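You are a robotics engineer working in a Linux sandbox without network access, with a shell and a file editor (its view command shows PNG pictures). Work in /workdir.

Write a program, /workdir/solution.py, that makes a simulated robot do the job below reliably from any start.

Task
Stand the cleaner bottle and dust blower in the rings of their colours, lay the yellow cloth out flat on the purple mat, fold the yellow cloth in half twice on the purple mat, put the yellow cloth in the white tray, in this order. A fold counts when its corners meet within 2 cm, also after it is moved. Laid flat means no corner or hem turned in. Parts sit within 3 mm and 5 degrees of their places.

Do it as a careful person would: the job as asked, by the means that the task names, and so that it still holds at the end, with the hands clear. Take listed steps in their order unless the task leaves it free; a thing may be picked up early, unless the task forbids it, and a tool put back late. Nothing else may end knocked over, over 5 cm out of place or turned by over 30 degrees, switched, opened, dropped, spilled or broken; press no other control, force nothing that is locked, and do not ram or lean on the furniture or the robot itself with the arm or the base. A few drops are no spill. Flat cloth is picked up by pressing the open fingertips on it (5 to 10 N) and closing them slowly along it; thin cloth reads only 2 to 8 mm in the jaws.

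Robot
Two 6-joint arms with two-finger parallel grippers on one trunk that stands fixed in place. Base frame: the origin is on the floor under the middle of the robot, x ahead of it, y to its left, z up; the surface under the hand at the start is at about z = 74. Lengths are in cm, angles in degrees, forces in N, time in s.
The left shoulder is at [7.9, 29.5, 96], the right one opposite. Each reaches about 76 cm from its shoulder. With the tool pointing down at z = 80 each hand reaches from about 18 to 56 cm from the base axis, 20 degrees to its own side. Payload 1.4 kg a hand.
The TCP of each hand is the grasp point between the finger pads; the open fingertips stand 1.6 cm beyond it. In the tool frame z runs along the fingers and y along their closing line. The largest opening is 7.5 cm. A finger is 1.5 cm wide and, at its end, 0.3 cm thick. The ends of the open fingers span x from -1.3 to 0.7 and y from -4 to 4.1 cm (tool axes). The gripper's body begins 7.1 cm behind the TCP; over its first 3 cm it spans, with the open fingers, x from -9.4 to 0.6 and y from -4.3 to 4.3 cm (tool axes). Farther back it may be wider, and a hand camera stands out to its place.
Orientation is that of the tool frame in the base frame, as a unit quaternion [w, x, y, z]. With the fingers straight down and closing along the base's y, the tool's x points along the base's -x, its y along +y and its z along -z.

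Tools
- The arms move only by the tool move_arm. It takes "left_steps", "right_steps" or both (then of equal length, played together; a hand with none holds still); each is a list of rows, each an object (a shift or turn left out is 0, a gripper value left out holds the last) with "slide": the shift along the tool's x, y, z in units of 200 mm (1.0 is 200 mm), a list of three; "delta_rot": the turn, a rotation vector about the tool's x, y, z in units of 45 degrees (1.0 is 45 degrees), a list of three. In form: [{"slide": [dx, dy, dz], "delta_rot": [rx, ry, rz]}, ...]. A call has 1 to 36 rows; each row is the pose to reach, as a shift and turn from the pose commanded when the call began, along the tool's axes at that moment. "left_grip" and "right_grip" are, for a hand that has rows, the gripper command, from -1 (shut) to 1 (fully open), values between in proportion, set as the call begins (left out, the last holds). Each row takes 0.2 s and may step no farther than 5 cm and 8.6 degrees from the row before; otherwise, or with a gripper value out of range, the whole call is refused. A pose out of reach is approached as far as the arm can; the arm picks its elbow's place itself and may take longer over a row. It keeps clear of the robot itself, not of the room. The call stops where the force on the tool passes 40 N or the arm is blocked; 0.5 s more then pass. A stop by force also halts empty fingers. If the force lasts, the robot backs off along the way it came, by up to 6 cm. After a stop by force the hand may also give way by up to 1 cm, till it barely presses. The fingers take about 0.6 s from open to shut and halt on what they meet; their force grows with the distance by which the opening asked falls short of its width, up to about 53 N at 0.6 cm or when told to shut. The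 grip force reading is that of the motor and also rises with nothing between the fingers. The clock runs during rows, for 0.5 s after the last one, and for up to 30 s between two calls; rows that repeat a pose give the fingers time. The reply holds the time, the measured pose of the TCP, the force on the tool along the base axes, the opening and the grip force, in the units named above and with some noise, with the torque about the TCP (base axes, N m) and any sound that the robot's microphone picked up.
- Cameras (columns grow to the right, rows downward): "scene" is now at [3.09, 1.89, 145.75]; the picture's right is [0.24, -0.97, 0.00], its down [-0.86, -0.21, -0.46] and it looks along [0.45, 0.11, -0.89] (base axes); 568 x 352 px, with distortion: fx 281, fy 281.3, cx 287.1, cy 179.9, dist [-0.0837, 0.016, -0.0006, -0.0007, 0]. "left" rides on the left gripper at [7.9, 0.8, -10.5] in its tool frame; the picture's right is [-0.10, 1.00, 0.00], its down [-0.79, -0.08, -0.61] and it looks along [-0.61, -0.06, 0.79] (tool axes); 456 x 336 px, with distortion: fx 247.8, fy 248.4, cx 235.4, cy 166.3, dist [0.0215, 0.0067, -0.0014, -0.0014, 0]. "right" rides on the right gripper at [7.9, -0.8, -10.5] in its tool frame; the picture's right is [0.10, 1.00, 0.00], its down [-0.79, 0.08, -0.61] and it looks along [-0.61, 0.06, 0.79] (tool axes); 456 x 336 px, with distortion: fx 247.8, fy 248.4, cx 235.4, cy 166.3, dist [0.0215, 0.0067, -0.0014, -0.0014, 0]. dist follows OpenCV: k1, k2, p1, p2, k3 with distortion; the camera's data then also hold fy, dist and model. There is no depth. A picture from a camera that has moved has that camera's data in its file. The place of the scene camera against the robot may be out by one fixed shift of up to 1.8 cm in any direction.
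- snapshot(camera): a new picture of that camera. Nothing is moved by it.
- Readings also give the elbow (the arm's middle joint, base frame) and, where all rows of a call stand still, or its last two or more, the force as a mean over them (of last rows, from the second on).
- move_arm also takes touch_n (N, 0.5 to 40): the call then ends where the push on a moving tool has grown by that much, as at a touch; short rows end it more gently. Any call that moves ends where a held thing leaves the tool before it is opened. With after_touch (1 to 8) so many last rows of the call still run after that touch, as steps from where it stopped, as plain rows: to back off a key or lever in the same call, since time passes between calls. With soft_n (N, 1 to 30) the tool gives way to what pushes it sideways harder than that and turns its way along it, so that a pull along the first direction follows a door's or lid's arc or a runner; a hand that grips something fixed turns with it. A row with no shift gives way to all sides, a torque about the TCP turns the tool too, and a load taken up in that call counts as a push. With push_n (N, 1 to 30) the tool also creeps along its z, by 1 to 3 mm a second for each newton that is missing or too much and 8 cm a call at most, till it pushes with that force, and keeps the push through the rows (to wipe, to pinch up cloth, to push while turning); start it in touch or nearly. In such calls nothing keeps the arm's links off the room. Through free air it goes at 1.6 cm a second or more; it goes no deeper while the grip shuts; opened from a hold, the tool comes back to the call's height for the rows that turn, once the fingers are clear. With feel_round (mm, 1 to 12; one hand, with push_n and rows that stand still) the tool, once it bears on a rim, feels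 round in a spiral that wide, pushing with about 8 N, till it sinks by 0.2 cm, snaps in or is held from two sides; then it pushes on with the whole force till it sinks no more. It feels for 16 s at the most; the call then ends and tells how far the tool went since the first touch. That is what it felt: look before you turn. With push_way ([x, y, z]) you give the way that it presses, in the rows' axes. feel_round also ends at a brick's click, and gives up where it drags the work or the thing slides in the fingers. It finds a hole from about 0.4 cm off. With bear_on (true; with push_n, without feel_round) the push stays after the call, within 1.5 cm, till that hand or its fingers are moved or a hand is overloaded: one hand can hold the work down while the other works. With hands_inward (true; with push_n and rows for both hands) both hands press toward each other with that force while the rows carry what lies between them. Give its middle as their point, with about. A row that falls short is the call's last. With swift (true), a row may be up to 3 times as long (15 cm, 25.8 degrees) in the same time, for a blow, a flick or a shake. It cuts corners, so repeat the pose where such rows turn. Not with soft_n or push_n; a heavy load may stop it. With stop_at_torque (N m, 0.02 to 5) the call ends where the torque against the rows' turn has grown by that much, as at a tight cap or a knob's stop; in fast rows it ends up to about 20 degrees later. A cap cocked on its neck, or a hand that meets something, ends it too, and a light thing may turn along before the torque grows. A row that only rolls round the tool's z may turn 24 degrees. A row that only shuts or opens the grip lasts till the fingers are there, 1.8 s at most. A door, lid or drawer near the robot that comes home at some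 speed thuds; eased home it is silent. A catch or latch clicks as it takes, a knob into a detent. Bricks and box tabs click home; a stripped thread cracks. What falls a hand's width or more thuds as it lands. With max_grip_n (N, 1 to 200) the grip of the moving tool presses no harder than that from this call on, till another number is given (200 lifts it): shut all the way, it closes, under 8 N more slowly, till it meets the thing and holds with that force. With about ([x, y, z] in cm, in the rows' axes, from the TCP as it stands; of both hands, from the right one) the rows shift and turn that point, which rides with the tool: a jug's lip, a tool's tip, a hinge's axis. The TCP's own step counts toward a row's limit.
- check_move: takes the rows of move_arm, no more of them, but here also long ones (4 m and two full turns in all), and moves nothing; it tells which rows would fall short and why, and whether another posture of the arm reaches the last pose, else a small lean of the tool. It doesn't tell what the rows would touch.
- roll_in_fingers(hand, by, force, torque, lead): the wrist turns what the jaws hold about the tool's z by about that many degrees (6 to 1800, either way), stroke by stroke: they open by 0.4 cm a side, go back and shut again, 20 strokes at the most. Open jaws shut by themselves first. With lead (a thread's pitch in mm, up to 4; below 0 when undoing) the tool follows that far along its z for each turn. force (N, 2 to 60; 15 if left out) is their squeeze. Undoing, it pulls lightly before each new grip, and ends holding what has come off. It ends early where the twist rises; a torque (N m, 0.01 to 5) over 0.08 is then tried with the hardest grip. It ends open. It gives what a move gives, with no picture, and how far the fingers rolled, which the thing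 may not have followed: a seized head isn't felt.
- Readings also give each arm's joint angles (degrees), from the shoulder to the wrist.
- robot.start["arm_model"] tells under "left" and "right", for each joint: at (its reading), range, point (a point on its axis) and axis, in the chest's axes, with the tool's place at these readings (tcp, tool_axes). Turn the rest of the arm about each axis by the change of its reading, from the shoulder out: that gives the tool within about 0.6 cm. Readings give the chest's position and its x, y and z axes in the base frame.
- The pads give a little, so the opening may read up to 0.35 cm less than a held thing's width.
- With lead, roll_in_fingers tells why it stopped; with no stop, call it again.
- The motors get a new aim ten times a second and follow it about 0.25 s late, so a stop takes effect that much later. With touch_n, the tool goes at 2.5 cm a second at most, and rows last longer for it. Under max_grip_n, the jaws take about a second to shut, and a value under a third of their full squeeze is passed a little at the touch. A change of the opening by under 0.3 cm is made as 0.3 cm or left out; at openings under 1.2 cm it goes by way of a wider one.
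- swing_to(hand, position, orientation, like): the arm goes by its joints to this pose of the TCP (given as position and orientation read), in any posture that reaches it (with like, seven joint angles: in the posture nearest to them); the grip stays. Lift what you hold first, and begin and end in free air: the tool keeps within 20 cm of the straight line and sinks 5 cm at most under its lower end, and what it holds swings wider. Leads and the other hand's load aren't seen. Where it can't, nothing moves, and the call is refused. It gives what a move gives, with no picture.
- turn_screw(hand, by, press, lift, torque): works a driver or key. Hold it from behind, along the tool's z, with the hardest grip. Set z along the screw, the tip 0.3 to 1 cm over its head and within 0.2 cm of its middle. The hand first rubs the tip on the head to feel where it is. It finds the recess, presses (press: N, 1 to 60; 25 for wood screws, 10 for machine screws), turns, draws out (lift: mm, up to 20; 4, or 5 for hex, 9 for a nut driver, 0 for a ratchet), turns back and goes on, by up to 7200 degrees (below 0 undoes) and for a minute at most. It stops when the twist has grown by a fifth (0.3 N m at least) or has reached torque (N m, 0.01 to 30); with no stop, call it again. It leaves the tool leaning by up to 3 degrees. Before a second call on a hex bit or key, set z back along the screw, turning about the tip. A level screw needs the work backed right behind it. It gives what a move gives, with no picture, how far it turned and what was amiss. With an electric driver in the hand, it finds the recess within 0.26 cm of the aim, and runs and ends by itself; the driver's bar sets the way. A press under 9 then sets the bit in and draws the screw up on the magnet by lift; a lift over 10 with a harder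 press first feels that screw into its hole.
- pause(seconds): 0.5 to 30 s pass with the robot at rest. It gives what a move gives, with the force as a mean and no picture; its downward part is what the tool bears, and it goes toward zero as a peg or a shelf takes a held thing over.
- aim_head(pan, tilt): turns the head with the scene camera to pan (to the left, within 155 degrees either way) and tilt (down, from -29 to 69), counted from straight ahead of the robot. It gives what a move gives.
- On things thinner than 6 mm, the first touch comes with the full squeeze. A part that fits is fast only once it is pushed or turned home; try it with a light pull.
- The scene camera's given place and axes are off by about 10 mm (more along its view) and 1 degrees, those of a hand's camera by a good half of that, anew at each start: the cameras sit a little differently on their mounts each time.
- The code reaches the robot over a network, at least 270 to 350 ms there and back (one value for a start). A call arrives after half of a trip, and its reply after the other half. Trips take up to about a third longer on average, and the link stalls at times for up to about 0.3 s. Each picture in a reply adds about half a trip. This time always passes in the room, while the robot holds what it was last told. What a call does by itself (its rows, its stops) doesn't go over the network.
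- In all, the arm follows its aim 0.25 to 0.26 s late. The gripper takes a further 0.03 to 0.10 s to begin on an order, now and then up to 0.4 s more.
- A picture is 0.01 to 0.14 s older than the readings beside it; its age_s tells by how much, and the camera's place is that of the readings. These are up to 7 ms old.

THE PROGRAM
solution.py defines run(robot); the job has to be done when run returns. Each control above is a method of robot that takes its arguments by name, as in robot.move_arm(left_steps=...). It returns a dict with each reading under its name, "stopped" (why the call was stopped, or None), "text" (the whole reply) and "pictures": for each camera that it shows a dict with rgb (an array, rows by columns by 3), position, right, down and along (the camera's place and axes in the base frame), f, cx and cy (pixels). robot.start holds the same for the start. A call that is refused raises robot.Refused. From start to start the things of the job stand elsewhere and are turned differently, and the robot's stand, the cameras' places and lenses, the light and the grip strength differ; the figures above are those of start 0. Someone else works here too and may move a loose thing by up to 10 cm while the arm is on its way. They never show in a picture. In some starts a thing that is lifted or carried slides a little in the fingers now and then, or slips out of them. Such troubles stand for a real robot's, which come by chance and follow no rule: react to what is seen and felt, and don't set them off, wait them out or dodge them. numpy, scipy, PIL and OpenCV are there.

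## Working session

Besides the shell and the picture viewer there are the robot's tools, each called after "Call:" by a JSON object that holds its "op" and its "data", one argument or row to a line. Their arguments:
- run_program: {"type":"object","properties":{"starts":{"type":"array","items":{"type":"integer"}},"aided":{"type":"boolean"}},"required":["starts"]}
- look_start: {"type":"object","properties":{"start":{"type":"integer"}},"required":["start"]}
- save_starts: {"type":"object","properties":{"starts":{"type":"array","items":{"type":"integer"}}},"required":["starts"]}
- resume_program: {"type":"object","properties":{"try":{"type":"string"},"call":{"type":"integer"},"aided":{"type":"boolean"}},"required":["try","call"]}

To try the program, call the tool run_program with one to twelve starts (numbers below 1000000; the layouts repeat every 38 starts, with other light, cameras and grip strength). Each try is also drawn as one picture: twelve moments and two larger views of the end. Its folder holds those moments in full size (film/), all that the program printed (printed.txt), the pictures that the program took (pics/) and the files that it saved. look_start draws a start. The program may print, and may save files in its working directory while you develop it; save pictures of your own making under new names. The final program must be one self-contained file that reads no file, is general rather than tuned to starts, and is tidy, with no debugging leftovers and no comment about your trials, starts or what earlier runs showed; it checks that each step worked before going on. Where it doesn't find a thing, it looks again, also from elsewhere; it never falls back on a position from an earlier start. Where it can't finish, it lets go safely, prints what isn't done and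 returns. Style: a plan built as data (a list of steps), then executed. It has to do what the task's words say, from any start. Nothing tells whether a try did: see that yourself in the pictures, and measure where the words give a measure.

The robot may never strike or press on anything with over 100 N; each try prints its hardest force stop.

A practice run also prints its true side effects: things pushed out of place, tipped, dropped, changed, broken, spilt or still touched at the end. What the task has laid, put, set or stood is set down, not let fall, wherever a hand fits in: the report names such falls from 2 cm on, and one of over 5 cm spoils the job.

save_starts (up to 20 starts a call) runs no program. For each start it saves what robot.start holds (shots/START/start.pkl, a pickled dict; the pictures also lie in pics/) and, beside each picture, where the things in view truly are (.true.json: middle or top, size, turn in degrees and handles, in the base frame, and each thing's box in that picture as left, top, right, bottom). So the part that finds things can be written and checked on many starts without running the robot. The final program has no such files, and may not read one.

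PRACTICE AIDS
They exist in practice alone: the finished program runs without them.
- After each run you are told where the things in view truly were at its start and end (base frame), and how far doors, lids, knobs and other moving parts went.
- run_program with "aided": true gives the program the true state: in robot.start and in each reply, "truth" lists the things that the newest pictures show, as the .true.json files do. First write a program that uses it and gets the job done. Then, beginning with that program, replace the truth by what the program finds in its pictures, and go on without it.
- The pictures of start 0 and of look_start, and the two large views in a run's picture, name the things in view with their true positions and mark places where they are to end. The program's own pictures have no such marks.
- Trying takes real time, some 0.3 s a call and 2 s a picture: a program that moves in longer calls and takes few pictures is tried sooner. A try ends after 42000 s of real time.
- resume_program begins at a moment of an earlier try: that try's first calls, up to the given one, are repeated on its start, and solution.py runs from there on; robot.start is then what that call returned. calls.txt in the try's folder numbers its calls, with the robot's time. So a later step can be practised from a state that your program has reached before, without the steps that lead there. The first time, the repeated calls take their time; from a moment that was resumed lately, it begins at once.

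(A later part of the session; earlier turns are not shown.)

View /workdir/view/a.png

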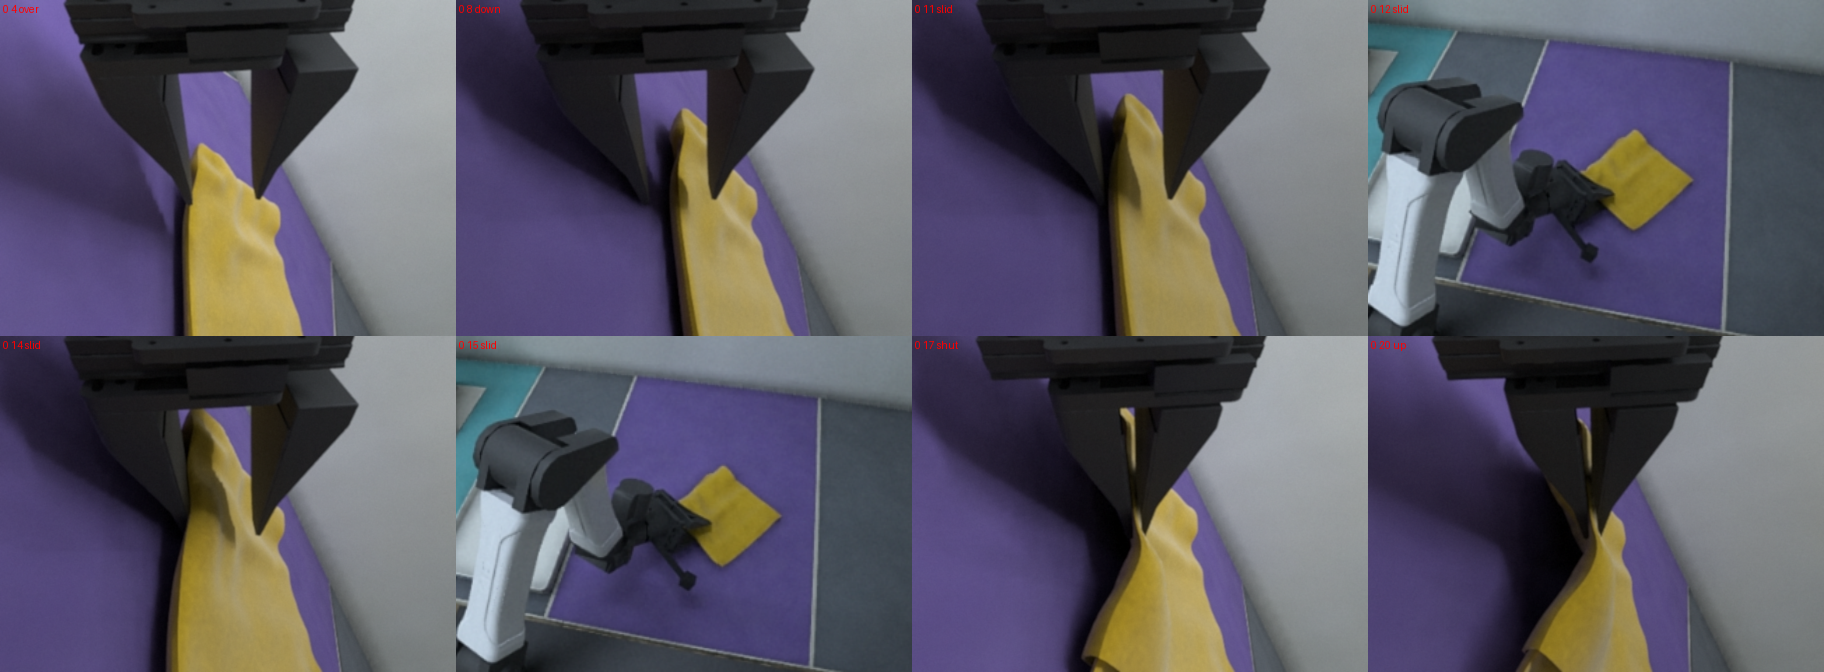

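```bash
cd /workdir && wc -l src/*.py dev/*.py | tail -80 && cat src/10_geometry.py src/20_rig.py
```

```text
    30 dev/e11.py
    47 dev/e12.py
    46 dev/e13.py
    13 dev/e14.py
    12 dev/e15.py
    12 dev/e16.py
     8 dev/e17.py
    13 dev/e18.py
    12 dev/e19.py
    27 dev/e2.py
    11 dev/e20.py
    16 dev/e21.py
     8 dev/e22.py
     8 dev/e23.py
    15 dev/e3.py
     1 dev/e30.py
    22 dev/e31.py
     4 dev/e32.py
    18 dev/e33.py
     6 dev/e34.py
     7 dev/e35.py
    10 dev/e36.py
     4 dev/e37.py
    18 dev/e38.py
    20 dev/e39.py
    35 dev/e4.py
     7 dev/e40.py
     4 dev/e41.py
     6 dev/e42.py
    10 dev/e43.py
     8 dev/e44.py
    12 dev/e45.py
    21 dev/e46.py
     6 dev/e47.py
     3 dev/e48.py
    15 dev/e49.py
    38 dev/e5.py
    19 dev/e50.py
    16 dev/e51.py
    19 dev/e52.py
    18 dev/e53.py
     6 dev/e54.py
    14 dev/e6.py
    25 dev/e7.py
    26 dev/e8.py
    26 dev/e9.py
     5 dev/f.py
    13 dev/first.py
    19 dev/g.py
    88 dev/hooks.py
    20 dev/k1.py
    24 dev/k2.py
    22 dev/k3.py
    20 dev/k4.py
    22 dev/k5.py
    26 dev/k6.py
    15 dev/k7.py
    27 dev/kin.py
    15 dev/lib.py
    80 dev/mock.py
    15 dev/mont.py
     9 dev/off.py
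    14 dev/p.py
    18 dev/pin.py
    26 dev/replay.py
    19 dev/rolls.py
    12 dev/seq.py
    21 dev/t.py
    22 dev/t2.py
    17 dev/t3.py
    24 dev/t4.py
     9 dev/t5.py
    20 dev/t6.py
    22 dev/top.py
    15 dev/v.py
    24 dev/w.py
    89 dev/x.py
   174 dev/y.py
    14 dev/z.py
  3876 total
import collections
import math

import cv2
import numpy as np
from scipy.spatial.transform import Rotation

HANDS = ("left", "right")
UP = np.array([0.0, 0.0, 1.0])
FINGERS_DOWN = np.diag([-1.0, 1.0, -1.0])
TIP = 1.6             # the fingertips stand this far beyond the TCP
JAWS = 7.5            # largest opening

# Hue and its leeway, range of saturation, range of brightness.
COLOURS = {"purple": (266, 30, (0.2, 1), (0.1, 1)), "yellow": (48, 17, (0.28, 1), (0.06, 1)),
           "red": (2, 20, (0.4, 1), (0.08, 1)), "blue": (214, 21, (0.33, 1), (0.1, 1)),
           "pale": (0, 180, (0, 0.27), (0.25, 1)), "black": (0, 180, (0, 1), (0, 0.27))}


class Trouble(Exception):
    """A step cannot be finished."""


class Setback(Exception):
    """One attempt at a step has failed."""


# ---------------------------------------------------------------- geometry

def turn(vector):
    """Rotation matrix of a rotation vector in degrees."""
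    return Rotation.from_rotvec(np.array(vector, float), degrees=True).as_matrix()


def turn_of(matrix):
    return Rotation.from_matrix(matrix).as_rotvec(degrees=True)


def unit(v):
    v = np.asarray(v, float)
    return v / (np.linalg.norm(v, axis=-1, keepdims=True) + 1e-12)


def length(v):
    return np.linalg.norm(v, axis=-1)


def heading(degrees):
    return np.array([math.cos(math.radians(degrees)), math.sin(math.radians(degrees))])


def bearing(v):
    return math.degrees(math.atan2(v[1], v[0]))


def wrap(degrees, period=360.0):
    return (degrees + period / 2) % period - period / 2


def left_of(v):
    v = np.asarray(v, float)
    return np.stack([-v[..., 1], v[..., 0]], -1)


def at(xy, z):
    xy = np.asarray(xy, float)[..., :2]
    return np.concatenate([xy, np.broadcast_to(z, xy.shape[:-1])[..., None]], -1)


def facing(yaw, lean=0.0, roll=0.0):
    """Tool axes with the camera looking along yaw and the fingers leaning that way from straight down."""
    return turn([0, 0, yaw]) @ turn([0, -lean, 0]) @ FINGERS_DOWN @ turn([0, 0, roll])


def other(hand):
    return HANDS[hand == "left"]


class Linkage:
    """Closed-form kinematics of one arm, with its lengths taken from the arm model."""

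    JOINTS = [0, 1, 3, 4, 5, 6]

    def __init__(self, model, chest):
        points = np.array(model["point"], float)[self.JOINTS] + chest
        axes = unit(np.array(model["axis"], float)[self.JOINTS])
        self.limits = np.array(model["range"], float)[self.JOINTS]
        self.base = points[0, :2]
        self.sign = np.sign(axes[0, 2])
        self.shoulder = np.array([length(points[1, :2] - self.base), points[1, 2]])
        self.upper = length(points[2] - points[1])
        self.fore = length(points[3] - points[2])
        reading = np.array(model["at"], float)[self.JOINTS]
        out = at(heading(self.sign * reading[0]), 0)
        forearm = points[3] - points[2]
        self.crook = reading[1] + reading[2] - math.degrees(math.atan2(forearm @ out, forearm[2]))
        wrist = points[4] + axes[4] * ((points[3] - points[4]) @ axes[4])
        self.link = length(wrist - points[3])
        self.wrist = np.array(model["tool_axes"], float) @ (wrist - chest - model["tcp"])

    def chain(self, q):
        """Shoulder, elbow and both wrist joints, then the TCP and the tool axes."""
        yaw = self.sign * q[0]
        out = at(heading(yaw), 0)
        joints = [at(self.base, self.shoulder[1]) + out * self.shoulder[0]]
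        pitch = q[1] + q[2] + q[3]
        for size, angle in ((self.upper, q[1]), (self.fore, q[1] + q[2] - self.crook), (self.link, pitch)):
            joints.append(joints[-1] + size * (out * math.sin(math.radians(angle)) + UP * math.cos(math.radians(angle))))
        first, second, third = turn([[0, 0, yaw], [0, pitch - 180, 0], [self.sign * (90 - q[4]), 0, 0]])
        axes = first @ second @ third @ FINGERS_DOWN @ turn([0, 0, self.sign * q[5]])
        return np.array(joints), joints[-1] - axes @ self.wrist, axes

    def forward(self, q):
        return self.chain(q)[1:]

    def inverse(self, position, axes):
        """Joint angles for a tool pose; a negative elbow angle says that it is too far away."""
        wrist = position + axes @ self.wrist
        yaw = bearing(wrist[:2] - self.base)
        out = at(heading(yaw), 0)
        along = axes[:, 2]
        pitch = math.atan2(along @ out, along[2]) % (2 * math.pi)
        swing = math.degrees(math.asin(np.clip(along[:2] @ left_of(out), -1, 1)))
        r = length(wrist[:2] - self.base) - self.shoulder[0] - self.link * math.sin(pitch)
        z = wrist[2] - self.shoulder[1] - self.link * math.cos(pitch)
        cosine = (r * r + z * z - self.upper ** 2 - self.fore ** 2) / (2 * self.upper * self.fore)
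        bend = math.acos(min(max(cosine, -1), 1))
        shoulder = math.degrees(math.atan2(r, z) - math.atan2(self.fore * math.sin(bend), self.upper + self.fore * math.cos(bend)))
        elbow = math.degrees(bend) + self.crook - 200 * max(cosine - 1, 0)
        back = out * math.cos(pitch) - UP * math.sin(pitch)
        roll = math.degrees(math.atan2(-(back @ axes[:, 1]), back @ axes[:, 0]))
        return np.array([self.sign * yaw, shoulder, elbow, math.degrees(pitch) - shoulder - elbow,
                         90 - self.sign * swing, self.sign * roll])

    def slack(self, q):
        """Degrees left before a joint ends or the elbow is straight."""
        return min((q - self.limits[:, 0]).min(), (self.limits[:, 1] - q).min(), q[2] - self.crook - 12)


class View:
    """A picture with its camera: projects points of the room and casts rays through pixels."""

    def __init__(self, picture):
        self.rgb = np.asarray(picture["rgb"])
        self.given = (np.array(picture["position"], float),
                      Rotation.from_matrix(np.array([picture[k] for k in ("right", "down", "along")], float).T).as_matrix())
        self.position, self.axes = self.given
        self.focal = picture["f"]
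        self.lens = np.array([[picture["f"], 0, picture["cx"]], [0, picture.get("fy", picture["f"]), picture["cy"]], [0, 0, 1.0]])
        self.distortion = np.array(picture.get("dist", np.zeros(5)), float)
        self.smooth = cv2.GaussianBlur(self.rgb.astype(np.float32), (0, 0), 0.7)
        self.hue, self.saturation, self.value = cv2.split(cv2.cvtColor(self.smooth / 255, cv2.COLOR_RGB2HSV))
        self.colours = {}

    def project(self, points):
        local = (np.asarray(points, float) - self.position) @ self.axes
        x, y = np.moveaxis(local[..., :2] / np.maximum(local[..., 2:], 1e-3), -1, 0)
        r2 = np.minimum(x * x + y * y, 2.5)
        k1, k2, p1, p2, k3 = self.distortion
        gain = 1 + r2 * (k1 + r2 * (k2 + r2 * k3))
        u = x * gain + 2 * p1 * x * y + p2 * (r2 + 2 * x * x)
        v = y * gain + p1 * (r2 + 2 * y * y) + 2 * p2 * x * y
        return np.stack([u, v], -1) * self.lens.diagonal()[:2] + self.lens[:2, 2]

    def local_rays(self, pixels):
        pixels = np.asarray(pixels, float)
        if not pixels.size:
            return np.zeros((0, 3))
        flat = cv2.undistortPointsIter(pixels.reshape(-1, 1, 2), self.lens, self.distortion, None, None,
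                                       (cv2.TERM_CRITERIA_COUNT, 12, 0))
        return unit(at(flat.reshape(pixels.shape), 1.0))

    def rays(self, pixels):
        return self.local_rays(pixels) @ self.axes.T

    def on_plane(self, pixels, z):
        rays = self.rays(pixels)
        return self.position + rays * ((z - self.position[2]) / np.minimum(rays[..., 2:], -1e-3))

    def shows(self, pixels, margin=2):
        height, width = self.hue.shape
        return np.all((pixels >= margin) & (pixels <= np.array([width, height]) - 1 - margin), -1)

    def colour(self, name):
        """Which pixels have a named colour."""
        if name not in self.colours:
            hue, width, saturation, value = COLOURS[name]
            self.colours[name] = ((np.abs(wrap(self.hue - hue)) <= width) & (self.saturation >= saturation[0]) &
                                  (self.saturation <= saturation[1]) & (self.value >= value[0]) & (self.value <= value[1]))
        return self.colours[name]


def sample(image, pixels):
    """Values of an image between its pixels; zero outside of it."""
    spots = np.asarray(pixels, np.float32)
    rows = spots.reshape(-1, spots.shape[-2] if spots.ndim > 1 else 1, 2)
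    if not rows.size:
        return np.zeros(spots.shape[:-1] + image.shape[2:])
    return cv2.remap(np.asarray(image, np.float32), rows, None, cv2.INTER_LINEAR).reshape(spots.shape[:-1] + image.shape[2:])


def outlines(mask, least=100):
    found = cv2.findContours(mask.astype(np.uint8), cv2.RETR_EXTERNAL, cv2.CHAIN_APPROX_NONE)[0]
    return sorted((c[:, 0].astype(float) for c in found if cv2.contourArea(c) >= least), key=len, reverse=True)


def outward(outline, span=3):
    """Unit normals of a closed outline."""
    normals = unit(left_of(np.roll(outline, -span, 0) - np.roll(outline, span, 0)))
    return -normals * np.sign(cv2.contourArea(outline.astype(np.float32), True))


def steepest(image, pixels, normals, reach):
    """Where a grey image rises most along each normal, or a coloured one changes most, and by how much a pixel."""
    steps = np.arange(-reach - 0.5, reach + 0.51, 0.25)
    values = sample(image, pixels[:, None] + steps[:, None] * normals[:, None])
    rise = values[:, 4:] - values[:, :-4]
    if rise.ndim == 3:
        rise = length(rise)
    peak = rise.max(1)
    near = np.abs(np.arange(rise.shape[1]) - rise.argmax(1)[:, None]) < 8
    weight = np.clip(rise - 0.7 * peak[:, None], 0, None) * near
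    return pixels + normals * (weight @ steps[2:-2] / (weight.sum(1) + 1e-9))[:, None], peak


def grid(reach, step):
    """Points of a square grid round the origin."""
    ticks = np.arange(-reach, reach + step / 2, step)
    return np.stack(np.meshgrid(ticks, ticks, indexing="ij"), -1).reshape(-1, 2)


# ---------------------------------------------------------------- the robot

# Balls (x, y, z, radius in the tool's frame) that cover a finger, from its inner face on, and the rest of the hand.
FINGER_BALLS = np.array([(0, 0.15, 1, 0.6), (-1, 0.7, -2, 1.4), (-1, 1, -5.5, 1.5), (-4, 1, -5.5, 1.5), (-8, 1, -7, 1.5)])
HAND_BALLS = np.array([(-4.4, 0, -12, 4.6), (-4.4, 0, -17, 4.5), (8, 0, -11, 2.4)])
LIMB_RADII = (7.0, 5.5, 4.5)


def hand_balls(opening=JAWS):
    finger = FINGER_BALLS + [0, opening / 2, 0, 0]
    return np.vstack([finger, finger * [1, -1, 1, 1], HAND_BALLS])


def room_between(a, b):
    """The least distance between two sets of balls."""
    return (length(a[:, None, :3] - b[:, :3]) - a[:, 3:] - b[:, 3]).min()


class Arm:
    """One arm: its linkage, its calibration and the pose that it was last told."""

    def __init__(self, hand, start):
        self.hand = hand
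        self.linkage = Linkage(start["arm_model"][hand], np.array(start["chest position"], float))
        self.offsets = np.zeros(6)
        self.take(start)
        self.told = self.read
        self.adrift = False

    def take(self, reply):
        w, x, y, z = reply[self.hand + "_orientation"]
        self.read = np.array(reply[self.hand + "_position"], float), Rotation.from_quat([x, y, z, w]).as_matrix()
        self.joints = self.linkage.inverse(*self.read)
        self.gap = reply[self.hand + "_finger_gap"]
        self.force = np.array(reply.get(self.hand + "_mean force", reply[self.hand + "_ft_force"]), float)

    @property
    def pose(self):
        """Where the tool truly is."""
        return self.linkage.forward(self.joints + self.offsets)

    @property
    def goal(self):
        """Where the tool would truly be if it had followed its last command exactly."""
        return self.linkage.forward(self.linkage.inverse(*self.told) + self.offsets)

    def command_for(self, pose):
        q = self.linkage.inverse(*pose)
        if q[2] <= self.linkage.crook:
            return pose
        return self.linkage.forward(q - self.offsets)

    def slack(self, pose):
        return self.linkage.slack(self.linkage.inverse(*pose) - self.offsets)

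    def bearing_to(self, point):
        return bearing(np.asarray(point)[:2] - self.linkage.base)

    def balls(self, pose):
        """Balls that cover the whole arm when its tool has a pose."""
        joints, hand = self.linkage.chain(self.linkage.inverse(*pose))[0], hand_balls(4.5)
        limbs = [np.c_[np.linspace(a, b, 6), np.full(6, radius)] for a, b, radius in zip(joints, joints[1:], LIMB_RADII)]
        return np.vstack(limbs + [np.c_[pose[0] + hand[:, :3] @ pose[1].T, hand[:, 3]]])


def between(a, b, share):
    return a[0] + (b[0] - a[0]) * share, a[1] @ turn(turn_of(a[1].T @ b[1]) * share)


def shifted(pose, shift):
    return pose[0] + shift, pose[1]


def in_steps(starts, legs, step, twist=7.5):
    """Cuts the legs of a way into steps; a leg holds one pose for each hand."""
    rows = []
    for leg in legs:
        count = max(max(length(b[0] - a[0]) / step, length(turn_of(a[1].T @ b[1])) / twist) for a, b in zip(starts, leg))
        count = max(1, math.ceil(count))
        rows += [[between(a, b, (i + 1) / count) for a, b in zip(starts, leg)] for i in range(count)]
        starts = leg
    return rows


class Rig:
    """The robot, moved by true poses in the base frame."""

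    def __init__(self, robot):
        self.robot = robot
        self.arms = {hand: Arm(hand, robot.start) for hand in HANDS}

    def call(self, name, **arguments):
        reply = getattr(self.robot, name)(**arguments)
        if "left_position" in reply:
            for arm in self.arms.values():
                arm.take(reply)
        return reply

    def move(self, ways, step=3.5, hold=0, opening=None, exact=False, **options):
        """Moves the hands through their way points, step cm a row; says whether they got through.

        With exact, the command makes up for how far each hand now rests off its last command."""
        arms = [self.arms[hand] for hand in ways]
        ways = [way if isinstance(way, list) else [way] for way in ways.values()]
        if exact:
            ways = [[shifted(pose, np.clip(arm.goal[0] - arm.pose[0], -1, 1)) for pose in way] for arm, way in zip(arms, ways)]
        rows = in_steps([arm.goal for arm in arms], zip(*ways), step)
        rows = [[arm.command_for(pose) for arm, pose in zip(arms, row)] for row in rows + rows[-1:] * hold]
        rows = in_steps([arm.told for arm in arms], rows, 4.9, 8.4)
        for first in range(0, len(rows), 36):
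            part = rows[first:first + 36]
            arguments = dict(options)
            for arm, poses in zip(arms, zip(*part)):
                position, axes = arm.told
                arguments[arm.hand + "_steps"] = [{"slide": ((p - position) @ axes / 20).round(6).tolist(),
                                                   "delta_rot": (turn_of(axes.T @ a) / 45).round(6).tolist()} for p, a in poses]
                if opening is not None:
                    arguments[arm.hand + "_grip"] = 2 * opening / JAWS - 1
            reply = self.call("move_arm", **arguments)
            yielding = "push_n" in options or "soft_n" in options
            short = bool(reply["stopped"])
            for arm, pose in zip(arms, part[-1]):
                short |= not yielding and (length(arm.read[0] - pose[0]) > 2.5 or length(turn_of(arm.read[1].T @ pose[1])) > 8)
            for arm, pose in zip(arms, part[-1]):
                arm.told = arm.read if short or yielding or arm.adrift else pose
                arm.adrift = short or yielding
            if short:
                return False
        return True

    def grip(self, hands, opening, **options):
        """Opens or shuts fingers with the hands at rest."""
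        for hand in hands:
            options.update({hand + "_steps": [{}], hand + "_grip": 2 * opening / JAWS - 1})
        self.call("move_arm", **options)
```

```bash
cd /workdir && cat src/50_sheet.py src/60_job.py
```

```text
# ---------------------------------------------------------------- the cloth in a picture

SIDE = 35.4
DIAGONAL = SIDE * math.sqrt(2)


def own_fingers(view):
    """Mask of what a hand's own fingers and body hide from its camera."""
    mask = np.zeros(view.hue.shape, np.uint8)
    if view.name in HANDS:
        finger = np.array([(x, view.gap / 2 + y, z) for z, xs, ys in ((TIP, (-0.8, 0.7), (0, 0.4)), (-7, (-9.4, 0.7), (0, 2.4)))
                           for x in xs for y in ys])
        body = np.array([(x, y, z) for x in (-9.4, 0.7) for y in (-6.2, 6.2) for z in (-6.8, -9)])
        for part in (finger, finger * [1, -1, 1], body):
            pixels = view.project(view.hand_pose[0] + part @ view.hand_pose[1].T)
            cv2.fillConvexPoly(mask, cv2.convexHull(np.clip(pixels, -2000, 2000).astype(np.int32)), 1)
    return cv2.dilate(mask, np.ones((13, 13)))


class Sheet:
    """The outline of the cloth on the table, anticlockwise, as one picture shows it."""

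    SPACING = 0.25

    def __init__(self, view, survey, height=0.2):
        pixels = np.argwhere(view.colour("yellow"))[:, ::-1]
        x, y = survey.to_mat(view.on_plane(pixels, survey.table)).T
        mask = np.zeros(view.hue.shape, np.uint8)
        mask[pixels[:, 1], pixels[:, 0]] = (np.abs(x) < MAT[0] / 2 + 0.5) & (np.abs(y) < 53)
        patches = outlines(cv2.morphologyEx(mask, cv2.MORPH_OPEN, np.ones((3, 3))), 150)
        if not patches:
            raise Setback("the yellow cloth is not in sight")
        patches.sort(key=lambda outline: -cv2.contourArea(outline.astype(np.float32)))
        patches = [self.traced(view, pixels, survey.table + height) for pixels in patches]
        self.points, self.sure = patches[0][:, :2], patches[0][:, 2] > 0.99
        self.share = cv2.contourArea(self.points.astype(np.float32)) / SIDE ** 2
        self.borders = np.vstack([np.c_[rows[:, :2], -outward(rows[:, :2]), rows[:, 3]][rows[:, 2] > 0.99] for rows in patches])

    def traced(self, view, pixels, z):
        """Evenly spaced points of an outline, with whether each is a true edge and whether the mat lies beyond it."""
        normals = outward(pixels, 2)
        pixels = steepest(view.smooth @ np.float32([0.5, 0.5, -1]), pixels, -normals, 2)[0]
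        sure = view.shows(pixels, 4) & (sample(own_fingers(view), pixels) == 0)
        rows = np.c_[view.on_plane(pixels, z)[:, :2].clip(-150, 150), sure, sample(view.colour("purple"), pixels + 4 * normals)]
        if cv2.contourArea(rows[:, :2].astype(np.float32), True) < 0:
            rows = rows[::-1]
        along = np.cumsum(length(rows[:, :2] - np.roll(rows[:, :2], 1, 0)))
        return np.array([np.interp(np.arange(0, along[-1], self.SPACING), along, column, period=along[-1]) for column in rows.T]).T

    def extreme(self, way, near=None, within=5.0):
        """Index of the point that lies farthest along a way, of all or of those near a place."""
        reach = self.points @ way
        if near is None:
            return reach.argmax()
        close = (length(self.points - near) < within) & self.sure
        index = np.where(close, reach, -np.inf).argmax()
        if not close[np.arange(index - 2, index + 3) % len(close)].all():
            raise Setback("the yellow cloth is not where it was seen")
        return index

    def hems(self, index, span=4.0):
        """The directions in which the outline leaves one of its points."""
        steps = round(span / self.SPACING)
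        return [unit(self.points[(index + way * steps) % len(self.points)] - self.points[index]) for way in (1, -1)]

    def corner(self, index):
        """A point of the outline, the way into the cloth from it and its inner angle."""
        ahead, back = self.hems(index)
        angle = (bearing(back) - bearing(ahead)) % 360
        return self.points[index], heading(bearing(ahead) + angle / 2), angle

    def tips(self):
        """Indices of the points that stand out, the sharpest first."""
        found = []
        for index in sorted({self.extreme(heading(way)) for way in range(0, 360, 15)}, key=lambda k: max(self.corner(k)[2], 60)):
            if self.sure[index] and all(length(self.points[index] - self.points[known]) > 3 for known in found):
                found.append(index)
        return found

    def bulge(self, first, last):
        """How far the outline from one point on to another strays from their chord."""
        points = self.points[np.arange(first, first + (last - first) % len(self.points) + 1) % len(self.points)]
        return np.abs((points - points[0]) @ left_of(unit(points[-1] - points[0]))).max()

    def edge_offset(self, place, inward, reach, on_mat=False):
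        """How far inward of a place the edge runs that has the cloth on that side."""
        across, along = ((self.borders[:, :2] - place) @ np.c_[inward, left_of(inward)]).T
        near = (np.abs(across) < reach) & (np.abs(along) < 1.6) & (self.borders[:, 2:4] @ inward > 0.8)
        near &= self.borders[:, 4] >= 0.5 * on_mat
        if near.sum() < 4:
            raise Setback("the yellow cloth is not where it was seen")
        return np.median(across[near])

    def corner_near(self, place, hems, reach, on_mat=False):
        """The corner near a place from which the outline leaves along two hems, taken anticlockwise."""
        normals = np.array([left_of(hems[0]), -left_of(hems[1])])
        for far, within in ((2.5 + reach / 2, reach), (2.5, 1.2)):
            place = place + np.linalg.solve(normals, [self.edge_offset(place + far * hem, normal, within, on_mat)
                                                      for hem, normal in zip(hems, normals)])
        return place

    def foremost_corner(self, place, way, side):
        """The corner, near a place, of the layer that stands out farthest along a way."""
        along, aside = ((self.borders[:, :2] - place) @ np.c_[way, side]).T
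        near = (np.abs(along) < 5) & (aside > -7) & (aside < 4)
        end, flank = near & (self.borders[:, 2:4] @ way < -0.8), near & (self.borders[:, 2:4] @ side < -0.6)
        if end.sum() >= 6:
            end &= along > np.percentile(along[end], 85) - 0.7
            end &= aside > aside[end].max() - 3.5
            flank &= np.abs(along - np.median(along[end]) + 0.9) < 0.5
        if end.sum() < 6 or not flank.any():
            raise Setback("a corner of the yellow cloth is not where it should be")
        return place + np.median(along[end]) * way + np.median(aside[flank]) * side


class Quad:
    """The four straight edges that fit an outline best."""

    def __init__(self, sheet, yaw):
        box = cv2.boxPoints(cv2.minAreaRect(sheet.points.astype(np.float32)))
        yaw += wrap(bearing(box[1] - box[0]) - yaw, 90)
        tips = sheet.points[[sheet.extreme(heading(yaw + way)) for way in (-135, -45, 45, 135)]]
        normals, offsets = [], []
        for a, b in zip(tips, np.roll(tips, -1, 0)):
            along, across = ((sheet.points - a) @ np.c_[unit(b - a), left_of(unit(b - a))]).T
            points = np.vstack([a, b, sheet.points[(np.abs(across) < 2.5) & (along > 1) & (along < length(b - a) - 1)]])
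            line = cv2.fitLine(points.astype(np.float32), cv2.DIST_L1, 0, 0.01, 0.01).ravel().astype(float)
            normals.append(left_of(line[:2]) * np.sign(line[:2] @ (b - a)))
            offsets.append(normals[-1] @ line[2:])
        normals, offsets = np.array(normals), np.array(offsets)
        # Anticlockwise from the near right corner; the sides are the right, far, left and near one.
        self.corners = np.array([np.linalg.lstsq(normals[[k - 1, k]], offsets[[k - 1, k]], rcond=None)[0] for k in range(4)])
        self.sides = length(np.roll(self.corners, -1, 0) - self.corners)
        self.middle = self.corners.mean(0)
        self.left = unit(self.corners[2:].sum(0) - self.corners[:2].sum(0))
        self.ahead = -left_of(self.left)
        self.ragged = np.abs((sheet.points @ normals.T - offsets).min(1)).max()
        self.blunt = max(length(sheet.points - corner).min() for corner in self.corners)

    def hems(self, k):
        return unit(self.corners[[(k + 1) % 4, k - 1]] - self.corners[k])

    def measures(self, depth, width, leeway):
        """Whether its sides are as long as given."""
        return np.abs(self.sides - [depth, width, depth, width]).max() < leeway


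# ---------------------------------------------------------------- the job

# Poses for the survey: distance from the arm's base, bearing from the mat's middle, height, turn, lean.
LOOKS = [(30, 0, 27, 0, 15), (33, -16, 22, 60, 10), (40, 0, 29, 35, 35), (41, 8, 21, 75, 5), (50, 0, 22, 0, 30),
         (41, -8, 21, -75, 5), (40, 0, 29, -35, 35), (33, 16, 22, -60, 10), (26, 0, 21, 0, -8)]

PLATE = np.array([17.5, 42.0, 88.0])            # how far the robot's own plate reaches ahead, aside and up
ARMS_APART = 3.5                                # the robot keeps its arms this far from each other


def box_distance(beyond):
    """Distance from a box, given how far points lie beyond its faces."""
    return length(np.maximum(beyond, 0)) + np.minimum(beyond.max(-1), 0)


class Worker:
    """Moves and looks that every step of the job needs."""

    def __init__(self, robot):
        self.rig = Rig(robot)
        self.arms = self.rig.arms
        self.survey = Survey(self.rig)
        self.poses = {}         # where the bottle and the blower were last seen
        self.tray = None        # its middle and turn

    @property
    def table(self):
        return self.survey.table

    def parked(self, hand):
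        way = self.survey.mat_yaw + (42 if hand == "left" else -12)
        return at(self.arms[hand].linkage.base + 17 * heading(way), self.table + 26), facing(way)

    def park(self, *hands):
        ways = {hand: self.route(hand, self.parked(hand)) for hand in hands or HANDS
                if length(self.arms[hand].pose[0] - self.parked(hand)[0]) > 2}
        if ways:
            self.rig.move(ways, opening=JAWS)

    def in_tray(self, spot, height=TRAY_FLOOR):
        return at(self.tray[0] + turn([0, 0, self.tray[1]])[:2, :2] @ spot, self.table + height)

    def free_space(self, points, ignore):
        """Distance of each point from all on and round the table that a hand must not hit."""
        height = points[:, 2] - self.table
        x, y = self.survey.to_mat(points).T
        gaps = [MAT[0] / 2 - x, y + 52,
                box_distance(np.c_[points[:, 0], np.abs(points[:, 1]), points[:, 2]] - PLATE)]
        gaps += [box_distance(np.c_[length(points[:, :2] - arm.linkage.base) - 7, points[:, 2] - 104]) for arm in self.arms.values()]
        if self.tray:
            x, y = ((points[:, :2] - self.tray[0]) @ turn([0, 0, self.tray[1]])[:2, :2]).T
            rim = box_distance(np.abs(np.c_[x, y]) - TRAY / 2)
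            walls = np.minimum(np.abs(rim), np.maximum(np.abs(x - 8.6), rim))
            gaps.append(box_distance(np.c_[walls - 0.3, height - TRAY_RIM - 0.8]))
        for thing, (base, frame) in self.poses.items():
            if thing is not ignore:
                local = (points - base) @ frame
                gaps.append(box_distance(np.c_[length(local[:, :2]) - thing.radius, local[:, 2] - thing.height, -local[:, 2]]))
        return np.min(gaps, 0)

    def margin(self, hand, poses, ignore=None, load=None):
        """The least room, in cm, that the hand and the joints have at these poses; a load is a thing and its hold."""
        balls = [hand_balls()]
        if load:
            ignore, (base, frame) = load
            balls.append([(*(base + frame[:, 2] * level), ignore.radius) for level in np.arange(1.5, ignore.height - 1, 2.5)])
        balls = np.vstack(balls)
        points = np.vstack([position + balls[:, :3] @ axes.T for position, axes in poses])
        may_touch = np.tile(balls[:, 2] > -3, len(poses))
        gaps = np.minimum(self.free_space(points, ignore), points[:, 2] - self.table + 2.5 * may_touch)
        arm, neighbour = self.arms[hand], self.arms[other(hand)]
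        beside = neighbour.balls(neighbour.goal)
        return min((gaps - np.tile(balls[:, 3], len(poses))).min(),
                   *(min(arm.slack(pose) / 4, room_between(arm.balls(pose), beside) - ARMS_APART) for pose in poses))

    def route(self, hand, goal, load=None):
        """Way points to a pose: straight if that is clear, else over or round what stands in the way."""
        arm = self.arms[hand]
        start = arm.goal
        joints = [arm.linkage.inverse(*pose) for pose in (start, goal)]
        side = at(unit(left_of(goal[0][:2] - start[0][:2])), 0)
        enough = min(2.5, self.margin(hand, [start, goal], load=load) - 0.1)
        tried = []
        for rise, aside in [(None, 0), (0, 0), (4, 0), (0, 7), (0, -7), (8, 0), (0, 13), (0, -13), (12, 0), (6, 10), (6, -10)]:
            way = []
            for share in (0.12, 0.5, 0.88):
                position = between(start, goal, share)[0] + side * aside * math.sin(math.pi * share) ** 0.5
                if rise is not None:
                    position[2] = max(start[0][2], goal[0][2]) + rise
                way.append((position, arm.linkage.forward(joints[0] + (joints[1] - joints[0]) * share)[1]))
            way.append(goal)
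            tried.append((self.margin(hand, [row[0] for row in in_steps([start], zip(way), 3, 20)], load=load), way))
            if tried[-1][0] >= enough:
                return way
        return max(tried, key=lambda entry: entry[0])[1]

    def travel(self, hand, goal, load=None, **options):
        return self.rig.move({hand: self.route(hand, goal, load)}, **options)

    def tips(self, hand):
        """Where the fingertips of a hand were last sent, with the tool's axes."""
        position, axes = self.arms[hand].goal
        return position + TIP * axes[:, 2], axes

    def reaching(self, hand, tips):
        """The tool's pose for given fingertips, pitched outward and turned back as far as the arm's reach and wrist demand."""
        arm = self.arms[hand]
        hinge = at(heading(arm.bearing_to(tips[0]) - 90), 0)
        tried = []
        for pitch in range(95):
            axes = turn(hinge * pitch) @ tips[1]
            roll = arm.linkage.inverse(tips[0] - TIP * axes[:, 2], axes)[5] - arm.offsets[5]
            axes = axes @ turn(UP * arm.linkage.sign * (np.clip(roll, *(arm.linkage.limits[5] + [7.5, -7.5])) - roll))
            pose = tips[0] - TIP * axes[:, 2], axes
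            tried.append((arm.slack(pose), pose))
            if tried[-1][0] > 7:
                break
        return max(tried, key=lambda entry: entry[0])[1]

    def sweep(self, ways, step=2.2, **options):
        """Moves the fingertips of the hands through their way points at an even pace."""
        rows = in_steps([self.tips(hand) for hand in ways], zip(*ways.values()), step, 6)
        ways = {hand: [self.reaching(hand, tips) for tips in way] for hand, way in zip(ways, zip(*rows))}
        return self.rig.move(ways, step=4.5, **options)

    def find_mat(self):
        view = self.survey.view("scene", self.rig.robot.start["pictures"]["scene"])
        for pan in (None, 0, -40, 40):
            if pan is not None:
                self.rig.call("aim_head", pan=pan, tilt=58)
                view = self.survey.look("scene")
            if self.survey.find_mat(view):
                return
        raise Trouble("the purple mat is not in sight")

    def calibrate(self):
        survey = self.survey
        self.find_mat()
        self.park()
        self.rig.call("aim_head", pan=bearing(survey.from_mat([0, 3])), tilt=60)
        view = survey.look("scene")
        survey.find_mat(view)
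        survey.add(view)
        for hand, arm in self.arms.items():
            views = []
            for reach, swing, height, twist, lean in LOOKS:
                way = arm.bearing_to(survey.mat_middle) + swing
                pose = at(arm.linkage.base + reach * heading(way), self.table + height), facing(way + twist, lean)
                if arm.slack(pose) > 2:
                    self.rig.move({hand: pose}, hold=1)
                    views.append(survey.look(hand))
                    survey.add(views[-1])
            survey.add_fingers(views)
            self.park(hand)
        if survey.solve() > 1.5:
            raise Trouble("the cameras do not agree on the mat's place")

    def overview(self):
        """A picture of the bench with both arms out of the way."""
        self.park()
        return self.survey.look("scene")

    def locate_tray(self, view):
        near = self.tray or (self.survey.from_mat([-14, 36]), self.survey.mat_yaw)
        score, middle, yaw = find_tray(view, self.table, *near)
        if score > 0.09:
            self.tray = middle, yaw
        return score > 0.09
```

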